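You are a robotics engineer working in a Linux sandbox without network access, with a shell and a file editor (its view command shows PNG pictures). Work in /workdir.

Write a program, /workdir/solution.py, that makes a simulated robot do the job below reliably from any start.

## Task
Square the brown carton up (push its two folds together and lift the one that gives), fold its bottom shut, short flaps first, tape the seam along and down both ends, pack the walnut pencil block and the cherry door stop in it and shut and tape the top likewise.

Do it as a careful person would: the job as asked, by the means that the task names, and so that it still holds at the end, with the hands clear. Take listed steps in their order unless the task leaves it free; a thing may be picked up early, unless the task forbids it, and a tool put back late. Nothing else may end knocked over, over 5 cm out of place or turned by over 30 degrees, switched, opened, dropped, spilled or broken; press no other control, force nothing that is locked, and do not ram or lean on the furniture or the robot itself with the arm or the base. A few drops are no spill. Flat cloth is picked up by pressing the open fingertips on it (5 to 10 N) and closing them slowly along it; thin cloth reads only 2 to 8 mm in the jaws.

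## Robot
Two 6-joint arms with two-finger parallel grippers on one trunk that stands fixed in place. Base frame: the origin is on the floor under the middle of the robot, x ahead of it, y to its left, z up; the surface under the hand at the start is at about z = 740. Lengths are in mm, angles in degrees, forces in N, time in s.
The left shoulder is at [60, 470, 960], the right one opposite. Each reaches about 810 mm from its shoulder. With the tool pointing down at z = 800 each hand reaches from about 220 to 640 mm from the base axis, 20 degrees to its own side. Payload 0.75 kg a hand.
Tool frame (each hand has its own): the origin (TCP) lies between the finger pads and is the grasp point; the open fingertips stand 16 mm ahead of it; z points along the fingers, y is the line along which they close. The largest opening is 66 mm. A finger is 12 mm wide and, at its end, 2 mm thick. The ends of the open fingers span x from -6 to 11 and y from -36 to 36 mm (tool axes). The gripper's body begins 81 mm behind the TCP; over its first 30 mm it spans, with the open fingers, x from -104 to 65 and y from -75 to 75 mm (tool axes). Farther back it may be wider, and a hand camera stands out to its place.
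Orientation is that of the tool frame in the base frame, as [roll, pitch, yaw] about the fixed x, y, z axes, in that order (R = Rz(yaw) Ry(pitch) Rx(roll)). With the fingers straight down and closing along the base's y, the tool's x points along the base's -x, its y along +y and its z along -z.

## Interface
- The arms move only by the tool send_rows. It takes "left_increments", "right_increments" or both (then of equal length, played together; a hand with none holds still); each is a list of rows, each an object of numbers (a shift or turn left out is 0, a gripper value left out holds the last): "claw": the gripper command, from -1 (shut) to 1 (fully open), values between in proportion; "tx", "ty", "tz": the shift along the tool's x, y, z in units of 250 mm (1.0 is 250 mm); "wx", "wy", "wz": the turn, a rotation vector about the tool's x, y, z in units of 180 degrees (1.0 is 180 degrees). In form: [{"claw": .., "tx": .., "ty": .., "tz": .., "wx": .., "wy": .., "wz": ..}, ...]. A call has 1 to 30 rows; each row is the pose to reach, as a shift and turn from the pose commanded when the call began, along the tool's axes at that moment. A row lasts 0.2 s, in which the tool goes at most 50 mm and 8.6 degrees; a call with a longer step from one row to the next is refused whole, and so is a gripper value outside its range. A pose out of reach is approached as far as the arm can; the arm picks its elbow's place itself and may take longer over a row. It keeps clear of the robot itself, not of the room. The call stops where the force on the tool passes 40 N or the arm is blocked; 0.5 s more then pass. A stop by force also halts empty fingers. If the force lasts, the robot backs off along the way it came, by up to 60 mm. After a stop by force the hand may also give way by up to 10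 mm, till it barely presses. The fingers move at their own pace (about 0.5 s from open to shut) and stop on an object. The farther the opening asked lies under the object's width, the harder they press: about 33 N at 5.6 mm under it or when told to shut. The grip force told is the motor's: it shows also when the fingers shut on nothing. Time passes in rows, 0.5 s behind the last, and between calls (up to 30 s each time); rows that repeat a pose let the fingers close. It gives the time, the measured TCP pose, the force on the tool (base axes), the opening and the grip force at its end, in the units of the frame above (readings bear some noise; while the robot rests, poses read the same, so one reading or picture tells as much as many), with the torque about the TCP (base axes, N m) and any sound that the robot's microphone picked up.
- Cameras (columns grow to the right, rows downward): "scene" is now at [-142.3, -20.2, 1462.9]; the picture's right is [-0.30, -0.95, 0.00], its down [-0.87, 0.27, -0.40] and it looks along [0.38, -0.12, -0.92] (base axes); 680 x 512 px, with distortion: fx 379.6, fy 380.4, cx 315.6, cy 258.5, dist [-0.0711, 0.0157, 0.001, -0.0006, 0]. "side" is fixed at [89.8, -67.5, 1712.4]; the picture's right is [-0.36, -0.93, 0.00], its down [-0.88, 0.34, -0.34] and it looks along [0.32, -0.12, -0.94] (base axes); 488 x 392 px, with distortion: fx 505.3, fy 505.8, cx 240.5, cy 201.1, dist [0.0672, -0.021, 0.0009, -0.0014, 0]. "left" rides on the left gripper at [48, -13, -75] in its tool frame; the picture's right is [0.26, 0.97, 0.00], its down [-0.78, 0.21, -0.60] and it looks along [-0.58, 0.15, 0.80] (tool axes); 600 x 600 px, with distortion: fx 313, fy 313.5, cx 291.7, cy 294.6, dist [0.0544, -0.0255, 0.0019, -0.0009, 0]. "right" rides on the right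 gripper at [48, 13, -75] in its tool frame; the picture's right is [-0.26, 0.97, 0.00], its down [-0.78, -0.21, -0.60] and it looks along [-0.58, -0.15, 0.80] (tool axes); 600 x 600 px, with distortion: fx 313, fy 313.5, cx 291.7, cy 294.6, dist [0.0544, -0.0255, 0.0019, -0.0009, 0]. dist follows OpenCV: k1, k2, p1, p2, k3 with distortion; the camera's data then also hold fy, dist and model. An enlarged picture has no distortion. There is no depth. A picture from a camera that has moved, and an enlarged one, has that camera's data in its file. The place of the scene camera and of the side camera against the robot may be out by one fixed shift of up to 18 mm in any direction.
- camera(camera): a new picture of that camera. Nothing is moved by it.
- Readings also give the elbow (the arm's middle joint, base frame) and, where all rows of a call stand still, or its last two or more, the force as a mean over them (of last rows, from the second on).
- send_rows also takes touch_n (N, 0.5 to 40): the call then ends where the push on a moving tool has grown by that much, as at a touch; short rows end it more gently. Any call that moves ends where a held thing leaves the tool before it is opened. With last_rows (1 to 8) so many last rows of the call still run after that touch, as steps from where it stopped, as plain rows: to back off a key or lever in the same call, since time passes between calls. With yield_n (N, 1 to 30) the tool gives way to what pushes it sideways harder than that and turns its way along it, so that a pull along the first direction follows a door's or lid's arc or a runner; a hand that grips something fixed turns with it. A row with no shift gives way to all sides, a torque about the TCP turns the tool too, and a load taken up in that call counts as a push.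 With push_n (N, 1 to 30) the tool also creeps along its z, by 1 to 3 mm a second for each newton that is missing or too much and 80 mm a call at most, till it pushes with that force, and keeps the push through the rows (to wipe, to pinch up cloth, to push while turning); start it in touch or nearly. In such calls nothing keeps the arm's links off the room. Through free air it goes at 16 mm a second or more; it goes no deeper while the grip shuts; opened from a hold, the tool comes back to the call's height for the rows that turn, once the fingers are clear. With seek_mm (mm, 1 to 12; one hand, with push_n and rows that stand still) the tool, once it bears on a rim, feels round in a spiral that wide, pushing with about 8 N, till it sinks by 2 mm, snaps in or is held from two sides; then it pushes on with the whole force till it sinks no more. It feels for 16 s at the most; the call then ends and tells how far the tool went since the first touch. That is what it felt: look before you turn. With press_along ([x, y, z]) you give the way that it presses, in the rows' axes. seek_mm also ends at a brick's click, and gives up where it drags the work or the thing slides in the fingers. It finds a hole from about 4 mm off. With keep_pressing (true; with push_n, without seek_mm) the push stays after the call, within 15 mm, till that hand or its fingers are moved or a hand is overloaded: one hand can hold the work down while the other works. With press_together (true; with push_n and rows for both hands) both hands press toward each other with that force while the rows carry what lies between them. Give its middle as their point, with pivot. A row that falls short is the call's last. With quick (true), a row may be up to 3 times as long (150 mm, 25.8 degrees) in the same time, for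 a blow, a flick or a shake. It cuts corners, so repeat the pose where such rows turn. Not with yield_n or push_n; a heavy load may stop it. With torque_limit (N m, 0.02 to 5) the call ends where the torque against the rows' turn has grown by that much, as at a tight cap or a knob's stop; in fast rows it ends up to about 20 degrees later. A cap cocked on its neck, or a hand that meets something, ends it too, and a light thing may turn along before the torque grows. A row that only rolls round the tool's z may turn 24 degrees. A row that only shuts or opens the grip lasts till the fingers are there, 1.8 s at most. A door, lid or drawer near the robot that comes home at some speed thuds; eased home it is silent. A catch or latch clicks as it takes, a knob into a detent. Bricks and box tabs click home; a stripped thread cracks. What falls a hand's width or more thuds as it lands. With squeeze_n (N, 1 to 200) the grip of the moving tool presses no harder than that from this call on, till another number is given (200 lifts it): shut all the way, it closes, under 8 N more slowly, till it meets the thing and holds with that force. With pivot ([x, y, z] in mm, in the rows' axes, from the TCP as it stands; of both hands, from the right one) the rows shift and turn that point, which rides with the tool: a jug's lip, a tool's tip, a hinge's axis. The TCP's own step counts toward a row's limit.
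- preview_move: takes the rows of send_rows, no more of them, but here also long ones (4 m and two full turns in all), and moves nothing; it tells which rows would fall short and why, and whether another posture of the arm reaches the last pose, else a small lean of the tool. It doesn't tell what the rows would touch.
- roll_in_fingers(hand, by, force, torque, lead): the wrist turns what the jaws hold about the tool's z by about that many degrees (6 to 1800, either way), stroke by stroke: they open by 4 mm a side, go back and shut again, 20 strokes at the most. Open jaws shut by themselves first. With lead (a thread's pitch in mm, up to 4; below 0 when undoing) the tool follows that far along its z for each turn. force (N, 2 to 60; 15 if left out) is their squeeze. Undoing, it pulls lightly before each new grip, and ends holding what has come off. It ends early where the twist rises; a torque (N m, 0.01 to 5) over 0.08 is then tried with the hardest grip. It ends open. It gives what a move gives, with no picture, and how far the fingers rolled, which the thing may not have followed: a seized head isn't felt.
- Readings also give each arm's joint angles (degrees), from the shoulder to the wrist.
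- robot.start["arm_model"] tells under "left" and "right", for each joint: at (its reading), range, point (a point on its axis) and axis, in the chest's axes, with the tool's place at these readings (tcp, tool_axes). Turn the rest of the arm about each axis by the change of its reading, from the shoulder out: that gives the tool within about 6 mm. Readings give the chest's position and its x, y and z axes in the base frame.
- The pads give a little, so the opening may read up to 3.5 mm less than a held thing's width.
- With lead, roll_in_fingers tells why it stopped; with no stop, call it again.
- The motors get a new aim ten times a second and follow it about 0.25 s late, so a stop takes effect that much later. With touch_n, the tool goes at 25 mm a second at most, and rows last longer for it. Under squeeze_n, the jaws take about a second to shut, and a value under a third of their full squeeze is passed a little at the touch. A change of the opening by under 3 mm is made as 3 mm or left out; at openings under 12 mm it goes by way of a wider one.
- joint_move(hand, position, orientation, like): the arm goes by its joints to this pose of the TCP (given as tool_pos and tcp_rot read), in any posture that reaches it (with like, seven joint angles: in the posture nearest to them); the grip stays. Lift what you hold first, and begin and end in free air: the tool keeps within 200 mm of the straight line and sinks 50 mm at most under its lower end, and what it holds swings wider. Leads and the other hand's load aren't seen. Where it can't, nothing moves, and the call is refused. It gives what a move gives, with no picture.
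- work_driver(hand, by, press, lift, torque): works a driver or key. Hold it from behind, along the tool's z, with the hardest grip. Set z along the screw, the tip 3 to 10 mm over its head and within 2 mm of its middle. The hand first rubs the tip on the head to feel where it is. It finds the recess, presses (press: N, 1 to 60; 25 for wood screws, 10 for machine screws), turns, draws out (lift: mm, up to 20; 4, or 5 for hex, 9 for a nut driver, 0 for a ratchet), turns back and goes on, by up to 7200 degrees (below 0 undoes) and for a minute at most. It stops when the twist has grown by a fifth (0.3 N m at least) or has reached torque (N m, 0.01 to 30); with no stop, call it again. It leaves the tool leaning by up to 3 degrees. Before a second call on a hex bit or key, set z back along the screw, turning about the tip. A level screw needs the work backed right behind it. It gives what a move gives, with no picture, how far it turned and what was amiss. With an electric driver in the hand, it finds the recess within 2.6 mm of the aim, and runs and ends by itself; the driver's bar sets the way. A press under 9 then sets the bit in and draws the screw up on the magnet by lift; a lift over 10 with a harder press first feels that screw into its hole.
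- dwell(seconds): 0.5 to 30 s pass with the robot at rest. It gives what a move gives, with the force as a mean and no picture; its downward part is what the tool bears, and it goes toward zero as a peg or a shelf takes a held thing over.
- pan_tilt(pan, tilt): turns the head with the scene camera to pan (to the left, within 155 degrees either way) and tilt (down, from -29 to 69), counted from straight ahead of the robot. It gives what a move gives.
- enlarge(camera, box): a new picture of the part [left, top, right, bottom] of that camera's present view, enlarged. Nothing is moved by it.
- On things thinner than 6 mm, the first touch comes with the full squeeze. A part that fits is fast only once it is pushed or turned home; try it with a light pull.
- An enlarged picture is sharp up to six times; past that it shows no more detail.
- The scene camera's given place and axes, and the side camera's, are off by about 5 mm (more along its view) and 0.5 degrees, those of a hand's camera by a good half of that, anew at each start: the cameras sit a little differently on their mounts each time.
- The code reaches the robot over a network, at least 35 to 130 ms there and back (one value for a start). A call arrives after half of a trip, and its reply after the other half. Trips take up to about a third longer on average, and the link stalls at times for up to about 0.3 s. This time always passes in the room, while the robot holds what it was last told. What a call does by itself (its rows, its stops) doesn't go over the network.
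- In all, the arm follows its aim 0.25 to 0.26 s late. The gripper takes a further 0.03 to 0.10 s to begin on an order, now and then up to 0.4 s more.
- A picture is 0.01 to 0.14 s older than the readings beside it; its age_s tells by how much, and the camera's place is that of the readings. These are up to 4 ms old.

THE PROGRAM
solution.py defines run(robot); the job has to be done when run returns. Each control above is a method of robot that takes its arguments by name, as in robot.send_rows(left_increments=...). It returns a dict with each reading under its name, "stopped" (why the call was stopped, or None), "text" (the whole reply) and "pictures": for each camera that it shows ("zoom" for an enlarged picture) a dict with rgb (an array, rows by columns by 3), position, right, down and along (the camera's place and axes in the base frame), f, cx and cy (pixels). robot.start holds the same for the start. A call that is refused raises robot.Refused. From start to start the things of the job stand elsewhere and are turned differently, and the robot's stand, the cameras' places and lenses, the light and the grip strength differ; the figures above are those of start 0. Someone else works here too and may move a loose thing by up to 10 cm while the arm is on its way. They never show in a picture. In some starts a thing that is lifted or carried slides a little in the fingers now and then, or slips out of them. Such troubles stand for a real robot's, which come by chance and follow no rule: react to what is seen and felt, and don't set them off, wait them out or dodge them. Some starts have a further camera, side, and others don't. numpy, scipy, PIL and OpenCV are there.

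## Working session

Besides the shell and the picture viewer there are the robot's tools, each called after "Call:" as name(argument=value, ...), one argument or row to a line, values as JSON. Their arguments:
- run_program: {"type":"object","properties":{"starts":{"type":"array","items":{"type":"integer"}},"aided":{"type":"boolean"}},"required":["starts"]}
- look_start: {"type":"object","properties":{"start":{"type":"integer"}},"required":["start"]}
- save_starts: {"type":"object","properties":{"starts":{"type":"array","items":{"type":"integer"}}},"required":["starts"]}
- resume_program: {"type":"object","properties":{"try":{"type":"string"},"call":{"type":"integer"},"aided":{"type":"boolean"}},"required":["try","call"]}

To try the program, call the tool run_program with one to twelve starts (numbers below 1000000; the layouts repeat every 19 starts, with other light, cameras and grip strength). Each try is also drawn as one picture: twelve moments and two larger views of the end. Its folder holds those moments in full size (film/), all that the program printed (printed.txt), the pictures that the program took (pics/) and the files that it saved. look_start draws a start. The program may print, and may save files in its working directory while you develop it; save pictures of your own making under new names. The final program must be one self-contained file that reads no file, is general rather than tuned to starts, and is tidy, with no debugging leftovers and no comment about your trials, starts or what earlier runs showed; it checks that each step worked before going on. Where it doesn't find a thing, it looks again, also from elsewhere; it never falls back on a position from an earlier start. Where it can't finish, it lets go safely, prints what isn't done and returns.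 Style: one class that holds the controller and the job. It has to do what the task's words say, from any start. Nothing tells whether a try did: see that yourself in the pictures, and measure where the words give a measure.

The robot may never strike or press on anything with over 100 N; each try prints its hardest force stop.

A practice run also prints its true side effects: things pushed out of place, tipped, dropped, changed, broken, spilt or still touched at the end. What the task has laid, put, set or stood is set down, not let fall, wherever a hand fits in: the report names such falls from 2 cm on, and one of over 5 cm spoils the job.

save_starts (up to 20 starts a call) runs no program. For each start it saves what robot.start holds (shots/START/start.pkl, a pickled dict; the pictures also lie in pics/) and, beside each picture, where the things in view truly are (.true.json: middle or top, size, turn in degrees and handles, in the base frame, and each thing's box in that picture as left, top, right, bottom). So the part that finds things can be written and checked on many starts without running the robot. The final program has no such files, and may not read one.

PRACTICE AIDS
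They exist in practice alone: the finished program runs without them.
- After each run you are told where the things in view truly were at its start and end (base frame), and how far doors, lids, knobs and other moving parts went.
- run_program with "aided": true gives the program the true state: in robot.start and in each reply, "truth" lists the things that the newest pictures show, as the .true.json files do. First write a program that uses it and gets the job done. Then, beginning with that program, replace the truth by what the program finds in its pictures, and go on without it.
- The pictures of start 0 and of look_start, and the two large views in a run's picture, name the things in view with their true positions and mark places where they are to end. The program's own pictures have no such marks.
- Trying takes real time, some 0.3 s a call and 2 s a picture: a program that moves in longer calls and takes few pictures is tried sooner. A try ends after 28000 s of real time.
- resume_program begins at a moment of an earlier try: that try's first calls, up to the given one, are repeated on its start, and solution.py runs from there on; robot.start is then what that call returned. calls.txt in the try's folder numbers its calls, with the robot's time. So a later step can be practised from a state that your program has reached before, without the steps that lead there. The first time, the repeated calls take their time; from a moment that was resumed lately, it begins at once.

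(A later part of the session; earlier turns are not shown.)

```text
truly, at the start (base frame, mm): brown carton middle [377.0, -370.0, 742.0], turned -54.0 degrees; walnut pencil block middle [551.0, 74.0, 759.0], turned 132.0 degrees; brown carton inside top [341.0, -397.0, 819.0], turned -54.0 degrees; cherry door stop middle [350.0, 52.0, 757.0], turned 126.0 degrees; brown carton left bottom flap middle [291.0, -396.0, 749.0], turned to 0.0 degrees (shut 90.0, open 0.0); brown carton front bottom flap middle [305.0, -422.0, 742.0], turned to 0.0 degrees (shut 90.0, open 0.0); brown carton left wall middle [360.0, -346.0, 749.0], turned to 2.0 degrees (shut 90.0, open 0.0); brown carton back bottom flap middle [393.0, -544.0, 751.0], turned to 0.2 degrees (shut 90.0, open 0.0); brown carton back wall middle [465.0, -492.0, 751.0], turned to 178.0 degrees (shut 90.0, open 0.0); brown carton left top flap middle [428.0, -296.0, 749.0], turned to 0.0 degrees (shut 90.0, open 0.0); brown carton front top flap middle [449.0, -318.0, 742.0], turned to 0.0 degrees (shut 90.0, open 0.0); brown carton back top flap middle [537.0, -440.0, 751.0], turned to 0.0 degrees (shut 90.0, open 0.0); brown carton right top flap middle [551.0, -467.0, 744.0], turned to -0.0 degrees (shut 90.0, open 0.0); red tape gun middle [491.0, -648.0, 769.0], turned -12.0 degrees; blue buffing cloth middle [651.0, 255.0, 758.0], its own corners [[542.0, 226.0, 741.0], [650.0, 252.0, 741.0], [771.0, 322.0, 741.0], [674.0, 191.0, 741.0]], 26% lying open
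truly, at the end (base frame, mm): brown carton middle [451.0, -151.0, 792.0], turned -96.0 degrees; walnut pencil block middle [361.0, -126.0, 765.0], turned 169.0 degrees; brown carton inside top [375.0, -143.0, 748.0], turned -96.0 degrees; cherry door stop middle [364.0, -170.0, 763.0], turned -7.0 degrees; red tape gun middle [498.0, -641.0, 769.0], turned -10.0 degrees; brown carton right wall middle [363.0, -251.0, 792.0], turned to 88.6 degrees (shut 90.0, open 0.0); blue buffing cloth middle [651.0, 255.0, 758.0], its own corners [[542.0, 226.0, 741.0], [650.0, 252.0, 741.0], [771.0, 322.0, 741.0], [674.0, 191.0, 741.0]], 26% lying open; brown carton right top flap middle [366.0, -213.0, 839.0], turned to 90.0 degrees (shut 90.0, open 0.0); brown carton left wall middle [385.0, -38.0, 792.0], turned to 88.6 degrees (shut 90.0, open 0.0)
truly, parts that move: brown carton left bottom flap turns from 90 (shut) to 0 (open) degrees: 0 at the start, -1.1 to 137.2 on the way, 89.7 at the end; brown carton front bottom flap turns from 90 (shut) to 0 (open) degrees: 0 at the start, -1.2 to 90.3 on the way, 90 at the end; brown carton left wall turns from 90 (shut) to 0 (open) degrees: 2 at the start, 2 to 135 on the way, 88.6 at the end; brown carton back bottom flap turns from 90 (shut) to 0 (open) degrees: 0.2 at the start, -14.8 to 90.4 on the way, 90 at the end; brown carton back wall turns from 90 (shut) to 0 (open) degrees: 178 at the start, 45 to 178 on the way, 91.4 at the end; brown carton left top flap turns from 90 (shut) to 0 (open) degrees: 0 at the start, 0 to 136.6 on the way, 90 at the end; brown carton front top flap turns from 90 (shut) to 0 (open) degrees: 0 at the start, -2.1 to 90.3 on the way, 90.3 at the end; brown carton back top flap turns from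 90 (shut) to 0 (open) degrees: 0 at the start, -14.3 to 90.3 on the way, 90.3 at the end
 roller [374,-266,843]
    884 heard: rip
    886 heard: rip, snap, rip
    888 heard: snap
  894 see carton 0.61 at [374,-143,793] yaw -95 bends [88,90,90,91,90,90,90,90,90] true [89,90,90,?,90,90,90,90,90] err [-1,1,1] [0,2,1]
  895 tape scene True [36,50,37,50,-1,0,-1,1]
== 17_0 return_gun call 895 t 1964 cpu 153
  897 held 0.74 at [356,-400,970] yaw 84 err [0,3,1] 0 tilt 89/89 in tool [-10,11,97] [4,-92,-2] pivot 88 across -9 dip 69 roller [358,-397,820]
  906 see tape gun 0.63 at [504,-642,768] yaw -9 err [6,-1,-1] 0 tilt 0/0
== 17_1 mend_tail call 906 t 1992 cpu 157
  907 see carton 0.60 at [373,-143,793] yaw -95 bends [88,90,90,91,90,90,90,90,90] true [89,?,?,?,?,?,?,90,90] err [-1,1,1] [0,2,1]
  909 tape right True [60,62,59,61,-2,1,-1,1]
== 18_0 check_seam call 910 t 2005 cpu 157
  911 see carton 0.60 at [373,-143,793] yaw -95 bends [88,90,90,91,90,90,90,90,90] true [89,90,90,90,90,90,90,90,90] err [-1,1,1] [0,2,1]
  912 tape scene True [52,59,51,57,-1,1,-1,1]
  913 see carton 0.61 at [373,-143,793] yaw -95 bends [88,90,90,91,90,90,90,90,90] true [89,?,?,?,?,?,?,?,90] err [-1,1,1] [0,2,1]
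  914 tape scene True [35,50,37,49,-1,1,-1,0]



....................................................................................................................................................................................................................................................................................................................................................................................................................................................................................................................................................................................................................................................................................................................................................................................................................................................................................................................................................................................................................................................................................................................................................................................................................................................................................................................................................

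== end at (99, 0) call 914 t 2005

start 135: the program ran to its end; ended at 2084 s after 923 calls; force stops 0; side effects: none; picture: runs/101_start135/film.png
truly, at the start (base frame, mm): brown carton middle [369.0, -103.0, 742.0], turned -67.0 degrees; walnut pencil block middle [475.0, 256.0, 759.0], turned 136.0 degrees; brown carton inside top [328.0, -121.0, 818.0], turned -67.0 degrees; cherry door stop middle [298.0, 239.0, 757.0], turned 174.0 degrees; brown carton left wall middle [357.0, -75.0, 748.0], turned to 2.0 degrees (shut 90.0, open 0.0); brown carton left bottom flap middle [279.0, -109.0, 748.0], turned to 0.0 degrees (shut 90.0, open 0.0); brown carton front bottom flap middle [287.0, -138.0, 742.0], turned to 0.0 degrees (shut 90.0, open 0.0); brown carton left top flap middle [435.0, -41.0, 748.0], turned to 0.0 degrees (shut 90.0, open 0.0); brown carton front top flap middle [450.0, -67.0, 742.0], turned to 0.0 degrees (shut 90.0, open 0.0); brown carton back wall middle [428.0, -240.0, 751.0], turned to 178.0 degrees (shut 90.0, open 0.0); brown carton back bottom flap middle [347.0, -276.0, 751.0], turned to 0.0 degrees (shut 90.0, open 0.0); brown carton right bottom flap middle [363.0, -302.0, 744.0], turned to -0.0 degrees (shut 90.0, open 0.0); brown carton back top flap middle [510.0, -205.0, 751.0], turned to 0.0 degrees (shut 90.0, open 0.0); brown carton right top flap middle [518.0, -234.0, 744.0], turned to -0.0 degrees (shut 90.0, open 0.0); red tape gun middle [395.0, -408.0, 769.0], turned -20.0 degrees; carton leaflet middle [709.0, -60.0, 873.0], turned -81.0 degrees
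truly, at the end (base frame, mm): brown carton middle [473.0, -141.0, 792.0], turned -92.0 degrees; walnut pencil block middle [389.0, -121.0, 765.0], turned 177.0 degrees; brown carton inside top [396.0, -138.0, 748.0], turned -92.0 degrees; cherry door stop middle [391.0, -166.0, 763.0], turned -2.0 degrees; red tape gun middle [396.0, -395.0, 769.0], turned -15.0 degrees; blue buffing cloth middle [601.0, 455.0, 758.0], its own corners [[492.0, 426.0, 741.0], [600.0, 452.0, 741.0], [721.0, 522.0, 741.0], [624.0, 391.0, 741.0]], 26% lying open; brown carton right wall middle [392.0, -247.0, 792.0], turned to 88.6 degrees (shut 90.0, open 0.0); brown carton right top flap middle [392.0, -209.0, 839.0], turned to 90.0 degrees (shut 90.0, open 0.0); brown carton left wall middle [400.0, -33.0, 792.0], turned to 88.6 degrees (shut 90.0, open 0.0); brown carton left top flap middle [399.0, -72.0, 839.0], turned to 90.0 degrees (shut 90.0, open 0.0)
truly, parts that move: brown carton left wall turns from 90 (shut) to 0 (open) degrees: 2 at the start, 2 to 135 on the way, 88.6 at the end; brown carton left bottom flap turns from 90 (shut) to 0 (open) degrees: 0 at the start, 0 to 137.5 on the way, 89.7 at the end; brown carton front bottom flap turns from 90 (shut) to 0 (open) degrees: 0 at the start, -1.6 to 90.3 on the way, 90 at the end; brown carton left top flap turns from 90 (shut) to 0 (open) degrees: 0 at the start, -0.1 to 131.7 on the way, 90 at the end; brown carton front top flap turns from 90 (shut) to 0 (open) degrees: 0 at the start, -3.2 to 90.3 on the way, 90.3 at the end; brown carton back wall turns from 90 (shut) to 0 (open) degrees: 178 at the start, 45 to 178 on the way, 91.4 at the end; brown carton back bottom flap turns from 90 (shut) to 0 (open)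 degrees: 0 at the start, -14.2 to 90.3 on the way, 90 at the end; brown carton right bottom flap turns from 90 (shut) to 0 (open) degrees: -0 at the start, -0 to 137 on the way, 89.7 at the end
r [400,-272,824]
    893 heard: rip
    894 heard: rip, snap, rip
    896 heard: snap
  902 see carton 0.63 at [399,-146,794] yaw -92 bends [88,90,90,91,90,90,90,90,90] true [89,90,90,?,90,90,90,90,90] err [4,-6,2] [2,-5,2]
  903 tape scene True [29,46,31,49,0,1,-1,1]
== 17_0 return_gun call 903 t 2043 cpu 164
  905 held 0.67 at [400,-395,968] yaw 88 err [4,-8,-3] 0 tilt 90/90 in tool [-4,9,105] [5,-91,-3] pivot 89 across -5 dip 70 roller [399,-396,818]
  915 see tape gun 0.67 at [400,-402,768] yaw -15 err [4,-7,-1] 0 tilt 0/0
== 17_1 mend_tail call 915 t 2072 cpu 166
  916 see carton 0.63 at [399,-146,794] yaw -92 bends [88,90,90,91,90,90,90,90,90] true [89,?,?,?,?,?,?,90,90] err [4,-6,2] [3,-5,2]
  918 tape right True [59,63,55,60,-2,1,-1,0]
== 18_0 check_seam call 919 t 2084 cpu 167
  920 see carton 0.63 at [399,-146,794] yaw -92 bends [88,90,90,91,90,90,90,90,90] true [89,90,90,90,90,90,90,90,90] err [4,-6,2] [2,-5,2]
  921 tape scene True [50,57,49,56,-1,1,-1,0]
  922 see carton 0.63 at [399,-146,794] yaw -92 bends [88,90,90,91,90,90,90,90,90] true [89,?,?,?,?,?,?,90,90] err [4,-6,2] [2,-5,2]
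  923 tape scene True [30,48,31,48,-1,1,-1,0]



....................................................................................................................................................................................................................................................................................................................................................................................................................................................................................................................................................................................................................................................................................................................................................................................................................................................................................................................................................................................................................................................................................................................................................................................................................................................................................................................................................

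== end at (99, 0) call 923 t 2084

start 142: the program ran to its end; ended at 2026 s after 910 calls; force stops 0; side effects: none; picture: runs/101_start142/film.png
truly, at the start (base frame, mm): brown carton middle [478.0, -9.0, 742.0], turned -113.0 degrees; walnut pencil block middle [533.0, 277.0, 759.0], turned 61.0 degrees; brown carton inside top [437.0, 9.0, 818.0], turned -113.0 degrees; cherry door stop middle [430.0, 298.0, 757.0], turned -73.0 degrees; brown carton back bottom flap middle [337.0, -112.0, 751.0], turned to 0.0 degrees (shut 90.0, open 0.0); brown carton right bottom flap middle [329.0, -141.0, 744.0], turned to -0.0 degrees (shut 90.0, open 0.0); brown carton back wall middle [419.0, -147.0, 751.0], turned to 178.0 degrees (shut 90.0, open 0.0); brown carton front bottom flap middle [397.0, 26.0, 742.0], turned to 0.0 degrees (shut 90.0, open 0.0); brown carton left bottom flap middle [412.0, 52.0, 748.0], turned to 0.0 degrees (shut 90.0, open 0.0); brown carton back top flap middle [501.0, -182.0, 751.0], turned to 0.0 degrees (shut 90.0, open 0.0); brown carton left wall middle [490.0, 19.0, 748.0], turned to 2.0 degrees (shut 90.0, open 0.0); blue buffing cloth middle [701.0, 455.0, 758.0], its own corners [[592.0, 426.0, 741.0], [700.0, 452.0, 741.0], [821.0, 522.0, 741.0], [724.0, 391.0, 741.0]], 26% lying open; brown carton front top flap middle [560.0, -44.0, 742.0], turned to 0.0 degrees (shut 90.0, open 0.0); brown carton left top flap middle [568.0, -15.0, 748.0], turned to 0.0 degrees (shut 90.0, open 0.0)
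truly, at the end (base frame, mm): brown carton middle [451.0, -145.0, 792.0], turned -91.0 degrees; walnut pencil block middle [368.0, -126.0, 765.0], turned -5.0 degrees; brown carton inside top [374.0, -143.0, 748.0], turned -91.0 degrees; cherry door stop middle [372.0, -170.0, 763.0], turned -3.0 degrees; red tape gun middle [536.0, -422.0, 769.0], turned 25.0 degrees; brown carton right wall middle [372.0, -251.0, 792.0], turned to 89.2 degrees (shut 90.0, open 0.0); brown carton right top flap middle [373.0, -213.0, 839.0], turned to 90.0 degrees (shut 90.0, open 0.0); brown carton left wall middle [376.0, -37.0, 792.0], turned to 89.2 degrees (shut 90.0, open 0.0)
truly, parts that move: brown carton back bottom flap turns from 90 (shut) to 0 (open) degrees: 0 at the start, -13.6 to 90.4 on the way, 90 at the end; brown carton right bottom flap turns from 90 (shut) to 0 (open) degrees: -0 at the start, -0 to 137.3 on the way, 89.7 at the end; brown carton back wall turns from 90 (shut) to 0 (open) degrees: 178 at the start, 45 to 178 on the way, 90.8 at the end; brown carton front bottom flap turns from 90 (shut) to 0 (open) degrees: 0 at the start, -2.2 to 90.4 on the way, 90 at the end; brown carton left bottom flap turns from 90 (shut) to 0 (open) degrees: 0 at the start, -0.3 to 137.6 on the way, 89.7 at the end; brown carton back top flap turns from 90 (shut) to 0 (open) degrees: 0 at the start, -12.8 to 90.4 on the way, 90.3 at the end; brown carton left wall turns from 90 (shut) to 0 (open) degrees: 2 at the start, 2 to 135 on the way, 89.2 at the end; brown carton front top flap turns from 90 (shut) to 0 (open) degrees: 0 at the start, -2.2 to 90.4 on the way, 90.3 at the end
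[376,-275,827]
    880 heard: rip
    882 heard: rip, snap, rip
    884 heard: snap
  890 see carton 0.61 at [373,-147,793] yaw -91 bends [90,90,90,91,91,90,90,90,90] true [89,90,90,?,90,90,90,90,90] err [-1,-3,1] [-1,-2,1]
  891 tape scene True [32,49,32,49,0,1,-1,1]
== 17_0 return_gun call 891 t 1985 cpu 157
  893 held 0.71 at [371,-396,965] yaw 87 err [0,-1,-3] 0 tilt 89/89 in tool [-4,7,101] [6,-91,-3] pivot 88 across -3 dip 71 roller [372,-399,816]
  902 see tape gun 0.60 at [537,-427,768] yaw 25 err [1,-5,-1] 0 tilt 0/0
== 17_1 mend_tail call 902 t 2014 cpu 160
  903 see carton 0.62 at [373,-147,793] yaw -90 bends [90,90,90,91,91,90,90,90,90] true [89,?,?,?,?,?,?,?,90] err [-1,-3,1] [-1,-3,1]
  905 tape right True [60,65,58,64,-3,1,-1,1]
== 18_0 check_seam call 906 t 2026 cpu 160
  907 see carton 0.62 at [373,-147,793] yaw -91 bends [90,90,90,91,91,90,90,90,90] true [89,90,90,90,90,90,90,90,90] err [-1,-3,1] [-1,-2,1]
  908 tape scene True [49,56,51,57,0,0,0,0]
  909 see carton 0.62 at [373,-147,793] yaw -91 bends [90,90,90,91,91,90,90,90,90] true [89,?,?,?,?,?,?,?,90] err [-1,-3,1] [-1,-2,1]
  910 tape scene True [32,47,32,47,0,1,-1,0]



....................................................................................................................................................................................................................................................................................................................................................................................................................................................................................................................................................................................................................................................................................................................................................................................................................................................................................................................................................................................................................................................................................................................................................................................................................................................................................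................................................................

== end at (99, 0) call 910 t 2026

start 140: the program ran to its end; ended at 2068 s after 940 calls; force stops 0; side effects: none; picture: runs/101_start140/film.png
truly, at the start (base frame, mm): brown carton middle [461.0, -126.0, 742.0], turned -114.0 degrees; walnut pencil block middle [488.0, 200.0, 759.0], turned 41.0 degrees; brown carton inside top [420.0, -108.0, 818.0], turned -114.0 degrees; cherry door stop middle [315.0, 141.0, 757.0], turned -133.0 degrees; brown carton back bottom flap middle [320.0, -227.0, 751.0], turned to 0.0 degrees (shut 90.0, open 0.0); brown carton back wall middle [401.0, -263.0, 751.0], turned to 178.0 degrees (shut 90.0, open 0.0); brown carton right bottom flap middle [311.0, -257.0, 744.0], turned to -0.0 degrees (shut 90.0, open 0.0); brown carton front bottom flap middle [380.0, -90.0, 742.0], turned to 0.0 degrees (shut 90.0, open 0.0); brown carton left bottom flap middle [395.0, -64.0, 748.0], turned to 0.0 degrees (shut 90.0, open 0.0); brown carton left wall middle [473.0, -98.0, 748.0], turned to 2.0 degrees (shut 90.0, open 0.0); brown carton back top flap middle [483.0, -298.0, 751.0], turned to 0.0 degrees (shut 90.0, open 0.0); brown carton front top flap middle [543.0, -161.0, 742.0], turned to 0.0 degrees (shut 90.0, open 0.0); brown carton left top flap middle [551.0, -132.0, 748.0], turned to 0.0 degrees (shut 90.0, open 0.0); carton leaflet middle [704.0, -151.0, 873.0], turned -101.0 degrees; red tape gun middle [425.0, -499.0, 769.0], turned 9.0 degrees
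truly, at the end (base frame, mm): brown carton middle [460.0, -145.0, 792.0], turned -93.0 degrees; walnut pencil block middle [374.0, -121.0, 765.0], turned 174.0 degrees; brown carton inside top [383.0, -142.0, 748.0], turned -93.0 degrees; cherry door stop middle [379.0, -166.0, 763.0], turned -5.0 degrees; red tape gun middle [428.0, -493.0, 769.0], turned 12.0 degrees; blue buffing cloth middle [601.0, 405.0, 758.0], its own corners [[492.0, 376.0, 741.0], [600.0, 402.0, 741.0], [721.0, 472.0, 741.0], [624.0, 341.0, 741.0]], 26% lying open; brown carton right wall middle [378.0, -249.0, 792.0], turned to 89.5 degrees (shut 90.0, open 0.0); brown carton right top flap middle [380.0, -211.0, 839.0], turned to 90.0 degrees (shut 90.0, open 0.0); brown carton left wall middle [387.0, -36.0, 792.0], turned to 89.5 degrees (shut 90.0, open 0.0); brown carton left top flap middle [386.0, -74.0, 839.0], turned to 90.0 degrees (shut 90.0, open 0.0)
truly, parts that move: brown carton back bottom flap turns from 90 (shut) to 0 (open) degrees: 0 at the start, -14.9 to 90.3 on the way, 90 at the end; brown carton back wall turns from 90 (shut) to 0 (open) degrees: 178 at the start, 45 to 178 on the way, 90.5 at the end; brown carton right bottom flap turns from 90 (shut) to 0 (open) degrees: -0 at the start, -0 to 136.9 on the way, 89.7 at the end; brown carton front bottom flap turns from 90 (shut) to 0 (open) degrees: 0 at the start, -1.9 to 90.3 on the way, 90 at the end; brown carton left bottom flap turns from 90 (shut) to 0 (open) degrees: 0 at the start, 0 to 137.4 on the way, 89.7 at the end; brown carton left wall turns from 90 (shut) to 0 (open) degrees: 2 at the start, 2 to 135 on the way, 89.5 at the end; brown carton back top flap turns from 90 (shut) to 0 (open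) degrees: 0 at the start, -14.3 to 90.4 on the way, 90.3 at the end; brown carton front top flap turns from 90 (shut) to 0 (open) degrees: 0 at the start, -2.7 to 90.4 on the way, 90.3 at the end
264,842]
    908 heard: rip
    909 heard: rip
    911 heard: rip, snap, rip
    913 heard: snap
  919 see carton 0.60 at [385,-142,793] yaw -92 bends [89,90,90,91,90,90,90,90,90] true [90,90,90,?,90,90,90,90,90] err [4,0,0] [2,0,1]
  920 tape scene True [37,50,36,51,0,1,-1,0]
== 17_0 return_gun call 920 t 2028 cpu 156
  922 held 0.66 at [374,-401,966] yaw 89 err [1,1,-2] 1 tilt 90/90 in tool [-4,11,103] [3,-90,-2] pivot 89 across -5 dip 68 roller [373,-396,816]
  932 see tape gun 0.65 at [430,-494,768] yaw 11 err [2,-1,-1] 0 tilt 0/0
== 17_1 mend_tail call 932 t 2055 cpu 159
  933 see carton 0.61 at [385,-142,793] yaw -92 bends [89,90,90,91,90,90,90,90,90] true [90,?,?,?,?,?,?,90,90] err [4,0,0] [2,0,1]
  935 tape right True [57,62,57,61,-2,1,-2,1]
== 18_0 check_seam call 936 t 2068 cpu 159
  937 see carton 0.60 at [385,-142,793] yaw -92 bends [89,90,90,91,90,90,90,90,90] true [90,90,90,90,90,90,90,90,90] err [4,0,0] [2,0,1]
  938 tape scene True [53,58,52,58,-1,1,0,0]
  939 see carton 0.61 at [385,-142,793] yaw -92 bends [89,90,90,91,90,90,90,90,90] true [90,?,?,?,?,?,?,90,90] err [4,0,0] [2,0,1]
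  940 tape scene True [35,51,35,51,0,0,-1,0]



....................................................................................................................................................................................................................................................................................................................................................................................................................................................................................................................................................................................................................................................................................................................................................................................................................................................................................................................................................................................................................................................................................................................................................................................................................................................................................................................................................

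== end at (99, 0) call 940 t 2068

start 144: the program ran to its end; ended at 1956 s after 890 calls; force stops 0; side effects: none; picture: runs/101_start144/film.png
truly, at the start (base frame, mm): brown carton middle [343.0, -165.0, 742.0], turned -82.0 degrees; walnut pencil block middle [503.0, 279.0, 759.0], turned 158.0 degrees; brown carton inside top [299.0, -172.0, 818.0], turned -82.0 degrees; cherry door stop middle [378.0, 283.0, 757.0], turned -92.0 degrees; brown carton left wall middle [338.0, -136.0, 748.0], turned to 2.0 degrees (shut 90.0, open 0.0); brown carton left bottom flap middle [254.0, -148.0, 748.0], turned to 0.0 degrees (shut 90.0, open 0.0); brown carton front bottom flap middle [255.0, -178.0, 742.0], turned to 0.0 degrees (shut 90.0, open 0.0); brown carton left top flap middle [422.0, -123.0, 748.0], turned to 0.0 degrees (shut 90.0, open 0.0); brown carton front top flap middle [431.0, -152.0, 742.0], turned to 0.0 degrees (shut 90.0, open 0.0); brown carton back wall middle [364.0, -314.0, 751.0], turned to 178.0 degrees (shut 90.0, open 0.0); brown carton back bottom flap middle [277.0, -327.0, 751.0], turned to 0.0 degrees (shut 90.0, open 0.0); brown carton back top flap middle [452.0, -301.0, 751.0], turned to 0.0 degrees (shut 90.0, open 0.0); red tape gun middle [463.0, -461.0, 769.0], turned 0.0 degrees
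truly, at the end (base frame, mm): brown carton middle [494.0, -153.0, 792.0], turned -96.0 degrees; walnut pencil block middle [411.0, -127.0, 765.0], turned -6.0 degrees; brown carton inside top [418.0, -145.0, 748.0], turned -96.0 degrees; cherry door stop middle [412.0, -172.0, 763.0], turned -6.0 degrees; red tape gun middle [463.0, -454.0, 769.0], turned 15.0 degrees; brown carton right wall middle [406.0, -254.0, 792.0], turned to 88.1 degrees (shut 90.0, open 0.0); brown carton right top flap middle [409.0, -216.0, 839.0], turned to 90.0 degrees (shut 90.0, open 0.0); blue buffing cloth middle [651.0, 455.0, 758.0], its own corners [[542.0, 426.0, 741.0], [650.0, 452.0, 741.0], [771.0, 522.0, 741.0], [674.0, 391.0, 741.0]], 26% lying open; brown carton left wall middle [428.0, -41.0, 792.0], turned to 88.1 degrees (shut 90.0, open 0.0)
truly, parts that move: brown carton left wall turns from 90 (shut) to 0 (open) degrees: 2 at the start, 2 to 134.1 on the way, 88.1 at the end; brown carton left bottom flap turns from 90 (shut) to 0 (open) degrees: 0 at the start, 0 to 136.8 on the way, 89.7 at the end; brown carton front bottom flap turns from 90 (shut) to 0 (open) degrees: 0 at the start, -2.7 to 90.3 on the way, 90 at the end; brown carton left top flap turns from 90 (shut) to 0 (open) degrees: 0 at the start, 0 to 132.9 on the way, 90 at the end; brown carton front top flap turns from 90 (shut) to 0 (open) degrees: 0 at the start, -0.2 to 90.3 on the way, 90.3 at the end; brown carton back wall turns from 90 (shut) to 0 (open) degrees: 178 at the start, 45.9 to 178 on the way, 91.9 at the end; brown carton back bottom flap turns from 90 (shut) to 0 (open) degrees: 0 at the start, -14.2 to 90.3 on the way, 90 at the end; brown carton back top flap turns from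 90 (shut) to 0 (open) degrees: 0 at the start, -13.4 to 90.3 on the way, 90.3 at the end
5 roller [411,-269,843]
    859 heard: rip
    862 heard: rip, snap, rip
    864 heard: snap
  870 see carton 0.60 at [412,-148,792] yaw -95 bends [88,90,90,90,90,90,90,90,90] true [88,90,90,?,90,90,90,90,90] err [-6,0,0] [-4,0,0]
  871 tape scene True [31,49,33,48,0,1,-1,0]
== 17_0 return_gun call 871 t 1916 cpu 150
  873 held 0.58 at [401,-405,963] yaw 89 err [0,1,-4] 6 tilt 90/89 in tool [-2,8,101] [4,-89,-3] pivot 91 across -6 dip 70 roller [399,-405,814]
  882 see tape gun 0.65 at [461,-455,768] yaw 15 err [-2,-1,-1] 0 tilt 0/0
== 17_1 mend_tail call 882 t 1943 cpu 153
  883 see carton 0.60 at [412,-147,792] yaw -95 bends [88,90,90,90,90,90,90,90,90] true [88,?,?,?,?,?,?,?,90] err [-6,0,0] [-4,0,0]
  885 tape right True [57,59,56,58,-3,0,-1,1]
== 18_0 check_seam call 886 t 1955 cpu 153
  887 see carton 0.60 at [412,-147,792] yaw -95 bends [88,90,90,90,90,90,90,90,90] true [88,90,90,90,90,90,90,90,90] err [-6,0,0] [-4,0,0]
  888 tape scene True [52,57,52,58,0,1,0,0]
  889 see carton 0.60 at [412,-148,792] yaw -95 bends [88,90,90,90,90,90,90,90,90] true [88,?,?,?,?,?,?,?,90] err [-6,0,0] [-4,0,0]
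  890 tape scene True [31,49,32,49,0,0,0,1]



....................................................................................................................................................................................................................................................................................................................................................................................................................................................................................................................................................................................................................................................................................................................................................................................................................................................................................................................................................................................................................................................................................................................................................................................................................................................................................................................................................

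== end at (99, 0) call 890 t 1955

start 145: the program ran to its end; ended at 1417 s after 657 calls; force stops 0; side effects: order gun is still touched; picture: runs/101_start145/film.png
truly, at the start (base frame, mm): brown carton middle [418.0, -196.0, 742.0], turned -77.0 degrees; walnut pencil block middle [548.0, 84.0, 759.0], turned -54.0 degrees; brown carton inside top [375.0, -206.0, 818.0], turned -77.0 degrees; cherry door stop middle [403.0, 97.0, 757.0], turned -24.0 degrees; brown carton left bottom flap middle [329.0, -185.0, 748.0], turned to 0.0 degrees (shut 90.0, open 0.0); brown carton front bottom flap middle [332.0, -216.0, 742.0], turned to 0.0 degrees (shut 90.0, open 0.0); brown carton left wall middle [411.0, -166.0, 748.0], turned to 2.0 degrees (shut 90.0, open 0.0); brown carton back bottom flap middle [365.0, -362.0, 751.0], turned to 0.0 degrees (shut 90.0, open 0.0); brown carton back wall middle [452.0, -342.0, 751.0], turned to 178.0 degrees (shut 90.0, open 0.0); brown carton left top flap middle [494.0, -147.0, 748.0], turned to 0.0 degrees (shut 90.0, open 0.0); brown carton front top flap middle [505.0, -175.0, 742.0], turned to 0.0 degrees (shut 90.0, open 0.0); brown carton back top flap middle [539.0, -322.0, 751.0], turned to 0.0 degrees (shut 90.0, open 0.0); red tape gun middle [493.0, -542.0, 769.0], turned 20.0 degrees; carton leaflet middle [748.0, -195.0, 873.0], turned -86.0 degrees
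truly, at the end (base frame, mm): brown carton middle [456.0, -153.0, 866.0], turned 91.0 degrees; walnut pencil block middle [548.0, 84.0, 759.0], turned -54.0 degrees; brown carton inside top [380.0, -154.0, 911.0], turned 91.0 degrees; cherry door stop middle [403.0, 97.0, 757.0], turned -24.0 degrees; brown carton left wall middle [381.0, -260.0, 866.0], turned to 89.2 degrees (shut 90.0, open 0.0); red tape gun middle [216.0, -297.0, 773.0], turned -85.0 degrees; brown carton left bottom flap middle [381.0, -222.0, 913.0], turned to 90.0 degrees (shut 90.0, open 0.0); brown carton right wall middle [377.0, -46.0, 866.0], turned to 89.2 degrees (shut 90.0, open 0.0); brown carton left top flap middle [381.0, -259.0, 782.0], turned to 1.2 degrees (shut 90.0, open 0.0); blue buffing cloth middle [651.0, 355.0, 758.0], its own corners [[542.0, 326.0, 741.0], [650.0, 352.0, 741.0], [771.0, 422.0, 741.0], [674.0, 291.0, 741.0]], 26% lying open; brown carton right bottom flap middle [378.0, -85.0, 913.0], turned to 90.0 degrees (shut 90.0, open 0.0); brown carton right top flap middle [378.0, -47.0, 782.0], turned to 0.0 degrees (shut 90.0, open 0.0)
truly, parts that move: brown carton left bottom flap turns from 90 (shut) to 0 (open) degrees: 0 at the start, 0 to 136.8 on the way, 90 at the end; brown carton front bottom flap turns from 90 (shut) to 0 (open) degrees: 0 at the start, -1.7 to 90.4 on the way, 90.3 at the end; brown carton left wall turns from 90 (shut) to 0 (open) degrees: 2 at the start, 2 to 135 on the way, 89.2 at the end; brown carton back bottom flap turns from 90 (shut) to 0 (open) degrees: 0 at the start, -13.5 to 90.4 on the way, 90.3 at the end; brown carton back wall turns from 90 (shut) to 0 (open) degrees: 178 at the start, 45 to 178 on the way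, 90.8 at the end; brown carton left top flap turns from 90 (shut) to 0 (open) degrees: 0 at the start, 0 to 1.2 on the way, 1.2 at the end; brown carton front top flap turns from 90 (shut) to 0 (open) degrees: 0 at the start, -0.3 to 2.2 on the way, 0.3 at the end; brown carton back top flap turns from 90 (shut) to 0 (open) degrees: 0 at the start, -0.1 to 6.9 on the way, 1.2 at the end
9/71
  645 search tape gun 0.58 at [516,-1138,766] yaw -73 err [300,-841,-7] 11 tilt 179/71
  646 see tape gun 0.29 FAIL at [513,-1134,765] yaw -71 err [297,-837,-8] 13 tilt 179/71
  648 see tape gun 0.35 FAIL at [513,-1134,765] yaw -71 err [297,-837,-8] 13 tilt 179/71
  649 search tape gun 0.59 at [478,-1064,765] yaw -72 err [262,-767,-8] 12 tilt 179/71
  650 see tape gun 0.39 FAIL at [471,-1060,765] yaw -73 err [255,-763,-8] 11 tilt 179/71
!! 652 9_2 the tape gun is not to be seen take_gun:1683 find:1049 [89,90,90,90,90,0,1,1,0]



....................................................................................................................................................................................................................................................................................................................................................................................................................................................................................................................................................................................................................................................................................................................................................................................................................................................................................................................................................................................................................................................................................................................................................................................................................................................................................................................................................
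!! 461 9_3 the tape gun has slipped out of the hand tape_half:1805 move:2152 move:780 [89,90,90,90,90,0,1,0,0]
!! 520 9_2 the tape gun is not to be seen take_gun:1683 find:1049 [89,90,90,90,90,0,1,1,?]
!! 563 9_2 the tape gun is not to be seen take_gun:1683 find:1049 [89,90,90,90,90,0,1,1,0]
!! 594 9_2 the tape gun is no longer where it was take_gun:1691 slide_out:1914 still_there:1062 [89,90,90,90,90,0,1,1,0]
!! 624 9_2 the tape gun is no longer where it was take_gun:1691 slide_out:1914 still_there:1062 [89,90,90,90,90,0,1,1,0]
!! 652 9_2 the tape gun is not to be seen take_gun:1683 find:1049 [89,90,90,90,90,0,1,1,0]
== end at (9, 0) call 657 t 1417

start 146: the program ran to its end; ended at 2110 s after 973 calls; force stops 0; side effects: none; picture: runs/101_start146/film.png
truly, at the start (base frame, mm): brown carton middle [426.0, -46.0, 742.0], turned -87.0 degrees; walnut pencil block middle [554.0, 272.0, 759.0], turned 1.0 degrees; brown carton inside top [381.0, -48.0, 818.0], turned -87.0 degrees; cherry door stop middle [388.0, 235.0, 757.0], turned -28.0 degrees; brown carton back bottom flap middle [345.0, -200.0, 751.0], turned to 0.0 degrees (shut 90.0, open 0.0); brown carton front bottom flap middle [337.0, -51.0, 742.0], turned to 0.0 degrees (shut 90.0, open 0.0); brown carton left bottom flap middle [339.0, -20.0, 748.0], turned to 0.0 degrees (shut 90.0, open 0.0); brown carton right bottom flap middle [351.0, -230.0, 744.0], turned to -0.0 degrees (shut 90.0, open 0.0); brown carton back wall middle [434.0, -196.0, 751.0], turned to 178.0 degrees (shut 90.0, open 0.0); brown carton left wall middle [424.0, -16.0, 748.0], turned to 2.0 degrees (shut 90.0, open 0.0); brown carton right wall middle [435.0, -226.0, 744.0], turned to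 2.0 degrees (shut 90.0, open 0.0); brown carton back top flap middle [522.0, -191.0, 751.0], turned to 0.0 degrees (shut 90.0, open 0.0); brown carton front top flap middle [514.0, -41.0, 742.0], turned to 0.0 degrees (shut 90.0, open 0.0); brown carton left top flap middle [509.0, -11.0, 748.0], turned to 0.0 degrees (shut 90.0, open 0.0); brown carton right top flap middle [520.0, -221.0, 744.0], turned to -0.0 degrees (shut 90.0, open 0.0); red tape gun middle [457.0, -419.0, 769.0], turned -5.0 degrees
truly, at the end (base frame, mm): brown carton middle [494.0, -146.0, 792.0], turned -92.0 degrees; walnut pencil block middle [410.0, -126.0, 765.0], turned 177.0 degrees; brown carton inside top [417.0, -144.0, 748.0], turned -92.0 degrees; cherry door stop middle [413.0, -171.0, 763.0], turned -3.0 degrees; red tape gun middle [464.0, -405.0, 769.0], turned -9.0 degrees; brown carton right wall middle [414.0, -252.0, 792.0], turned to 89.0 degrees (shut 90.0, open 0.0); brown carton right top flap middle [415.0, -214.0, 839.0], turned to 90.0 degrees (shut 90.0, open 0.0); brown carton left wall middle [420.0, -39.0, 792.0], turned to 89.0 degrees (shut 90.0, open 0.0); blue buffing cloth middle [651.0, 505.0, 758.0], its own corners [[542.0, 476.0, 741.0], [650.0, 502.0, 741.0], [771.0, 572.0, 741.0], [674.0, 441.0, 741.0]], 26% lying open
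truly, parts that move: brown carton back bottom flap turns from 90 (shut) to 0 (open) degrees: 0 at the start, -13.9 to 90.3 on the way, 90 at the end; brown carton front bottom flap turns from 90 (shut) to 0 (open) degrees: 0 at the start, -3 to 90.3 on the way, 90 at the end; brown carton left bottom flap turns from 90 (shut) to 0 (open) degrees: 0 at the start, 0 to 137.1 on the way, 89.7 at the end; brown carton right bottom flap turns from 90 (shut) to 0 (open) degrees: -0 at the start, -0 to 136.7 on the way, 89.7 at the end; brown carton back wall turns from 90 (shut) to 0 (open) degrees: 178 at the start, 45.4 to 178 on the way, 91 at the end; brown carton left wall turns from 90 (shut) to 0 (open) degrees: 2 at the start, 2 to 134.6 on the way, 89 at the end; brown carton right wall turns from 90 (shut) to 0 (open) degrees: 2 at the start, 2 to 134.6 on the way, 89 at the end; brown carton back top flap turns from 90 (shut) to 0 (open) degrees: 0 at the start, -14.2 to 90.3 on the way, 90.3 at the end
46,793] yaw -91 bends [88,90,90,91,90,90,90,90,90] true [89,90,90,?,90,90,90,90,90] err [-5,0,1] [-5,-1,1]
  954 tape scene True [28,46,29,48,0,1,-1,0]
== 17_0 return_gun call 954 t 2071 cpu 168
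  956 held 0.67 at [406,-399,965] yaw 85 err [-3,1,0] 1 tilt 88/88 in tool [-1,7,102] [6,-91,-4] pivot 89 across -2 dip 71 roller [410,-402,816]
  965 see tape gun 0.65 at [462,-406,768] yaw -8 err [-2,-1,-1] 0 tilt 0/0
== 17_1 mend_tail call 965 t 2098 cpu 171
  966 see carton 0.64 at [412,-146,793] yaw -91 bends [88,90,90,91,90,90,90,90,90] true [89,?,?,?,?,?,?,?,90] err [-5,0,1] [-5,-1,1]
  968 tape right True [61,68,59,69,-2,1,-1,1]
== 18_0 check_seam call 969 t 2110 cpu 172
  970 see carton 0.64 at [412,-146,793] yaw -91 bends [88,90,90,91,90,90,90,90,90] true [89,90,90,90,90,90,90,90,90] err [-5,0,1] [-5,-1,1]
  971 tape scene True [49,57,50,56,0,0,-1,1]
  972 see carton 0.65 at [412,-146,793] yaw -91 bends [89,90,90,91,90,90,90,90,90] true [89,?,?,?,?,?,?,?,90] err [-5,0,1] [-5,-1,1]
  973 tape scene True [28,46,28,48,0,0,-1,0]



....................................................................................................................................................................................................................................................................................................................................................................................................................................................................................................................................................................................................................................................................................................................................................................................................................................................................................................................................................................................................................................................................................................................................................................................................................................................................................................................................................
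!! 642 12_0 the pencil block is no longer where it was pack:1978 pick:1618 still_there:1062 [89,90,90,90,90,-10,-1,0,0]
== end at (99, 0) call 973 t 2110

start 147: the program ran to its end; ended at 1985 s after 909 calls; force stops 0; side effects: none; picture: runs/101_start147/film.png
truly, at the start (base frame, mm): brown carton middle [345.0, -130.0, 742.0], turned -90.0 degrees; walnut pencil block middle [415.0, 200.0, 759.0], turned -90.0 degrees; brown carton inside top [300.0, -130.0, 818.0], turned -90.0 degrees; cherry door stop middle [293.0, 263.0, 757.0], turned 162.0 degrees; brown carton left wall middle [345.0, -100.0, 748.0], turned to 2.0 degrees (shut 90.0, open 0.0); brown carton left bottom flap middle [260.0, -100.0, 748.0], turned to 0.0 degrees (shut 90.0, open 0.0); brown carton front bottom flap middle [256.0, -130.0, 742.0], turned to 0.0 degrees (shut 90.0, open 0.0); brown carton left top flap middle [430.0, -100.0, 748.0], turned to 0.0 degrees (shut 90.0, open 0.0); brown carton front top flap middle [434.0, -130.0, 742.0], turned to 0.0 degrees (shut 90.0, open 0.0); brown carton back wall middle [345.0, -280.0, 751.0], turned to 178.0 degrees (shut 90.0, open 0.0); brown carton back bottom flap middle [256.0, -280.0, 751.0], turned to 0.0 degrees (shut 90.0, open 0.0); brown carton back top flap middle [434.0, -280.0, 751.0], turned to 0.0 degrees (shut 90.0, open 0.0); brown carton right top flap middle [430.0, -310.0, 744.0], turned to -0.0 degrees (shut 90.0, open 0.0); blue buffing cloth middle [551.0, 405.0, 758.0], its own corners [[442.0, 376.0, 741.0], [550.0, 402.0, 741.0], [671.0, 472.0, 741.0], [574.0, 341.0, 741.0]], 26% lying open; carton leaflet middle [645.0, -130.0, 873.0], turned -90.0 degrees; red tape gun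 middle [365.0, -480.0, 769.0], turned 0.0 degrees
truly, at the end (base frame, mm): brown carton middle [468.0, -148.0, 792.0], turned -94.0 degrees; walnut pencil block middle [387.0, -123.0, 765.0], turned -4.0 degrees; brown carton inside top [392.0, -144.0, 748.0], turned -94.0 degrees; cherry door stop middle [388.0, -168.0, 763.0], turned -3.0 degrees; red tape gun middle [396.0, -478.0, 769.0], turned 3.0 degrees; blue buffing cloth middle [551.0, 405.0, 758.0], its own corners [[442.0, 376.0, 741.0], [550.0, 402.0, 741.0], [671.0, 472.0, 741.0], [574.0, 341.0, 741.0]], 26% lying open; brown carton right wall middle [385.0, -252.0, 792.0], turned to 88.9 degrees (shut 90.0, open 0.0); brown carton right top flap middle [386.0, -213.0, 839.0], turned to 90.0 degrees (shut 90.0, open 0.0); brown carton left wall middle [398.0, -38.0, 792.0], turned to 88.9 degrees (shut 90.0, open 0.0)
truly, parts that move: brown carton left wall turns from 90 (shut) to 0 (open) degrees: 2 at the start, 2 to 134.5 on the way, 88.9 at the end; brown carton left bottom flap turns from 90 (shut) to 0 (open) degrees: 0 at the start, -0.1 to 137.6 on the way, 89.7 at the end; brown carton front bottom flap turns from 90 (shut) to 0 (open) degrees: 0 at the start, -2.1 to 90.4 on the way, 90 at the end; brown carton left top flap turns from 90 (shut) to 0 (open) degrees: 0 at the start, 0 to 136.2 on the way, 90 at the end; brown carton front top flap turns from 90 (shut) to 0 (open) degrees: 0 at the start, -2.4 to 90.3 on the way, 90.3 at the end; brown carton back wall turns from 90 (shut) to 0 (open) degrees: 178 at the start, 45.5 to 178 on the way, 91.1 at the end; brown carton back bottom flap turns from 90 (shut) to 0 (open) degrees: 0 at the start, -13.2 to 90.4 on the way,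 90 at the end; brown carton back top flap turns from 90 (shut) to 0 (open) degrees: 0 at the start, -13.6 to 90.3 on the way, 90.3 at the end
t [393,-147,793] yaw -93 bends [89,90,90,90,90,90,90,90,90] true [89,90,90,?,90,90,90,90,90] err [2,-3,0] [1,-2,1]
  889 tape scene True [30,47,30,48,0,1,-1,1]
== 17_0 return_gun call 889 t 1946 cpu 150
  891 held 0.39 at [376,-393,965] yaw 90 err [-1,-7,35] 0 tilt 90/91 in tool [-2,10,108] [3,-90,-3] pivot 89 across -3 dip 70 roller [374,-392,816]
  901 see tape gun 0.65 at [399,-481,768] yaw 3 err [3,-3,-1] 0 tilt 0/0
== 17_1 mend_tail call 901 t 1973 cpu 153
  902 see carton 0.61 at [393,-147,793] yaw -93 bends [89,90,90,90,90,90,90,90,90] true [89,?,?,?,?,?,?,?,90] err [2,-3,0] [1,-2,1]
  904 tape right True [59,61,58,60,-1,1,-1,0]
== 18_0 check_seam call 905 t 1985 cpu 153
  906 see carton 0.60 at [393,-147,793] yaw -93 bends [89,90,90,90,90,90,90,90,90] true [89,90,90,90,90,90,90,90,90] err [2,-3,0] [1,-2,1]
  907 tape scene True [50,57,50,58,0,1,-1,1]
  908 see carton 0.60 at [393,-147,793] yaw -93 bends [89,90,90,90,90,90,90,90,90] true [89,?,?,?,?,?,?,?,90] err [2,-3,0] [1,-2,1]
  909 tape scene True [30,49,32,49,0,1,-1,1]



......................................................................................................................................................................................................................................................................................................................................................................................................................................................................................................................................................................................................................................................................................................................................................................................................................................................................................................................................................................................................................................................................................................................................................................................................................................................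..............................................................................................
!! 833 16_2 the tape gun has slipped out of the hand take_gun:1695 move:2152 move:780 [89,90,90,90,?,90,90,90,90]
== end at (99, 0) call 909 t 1985

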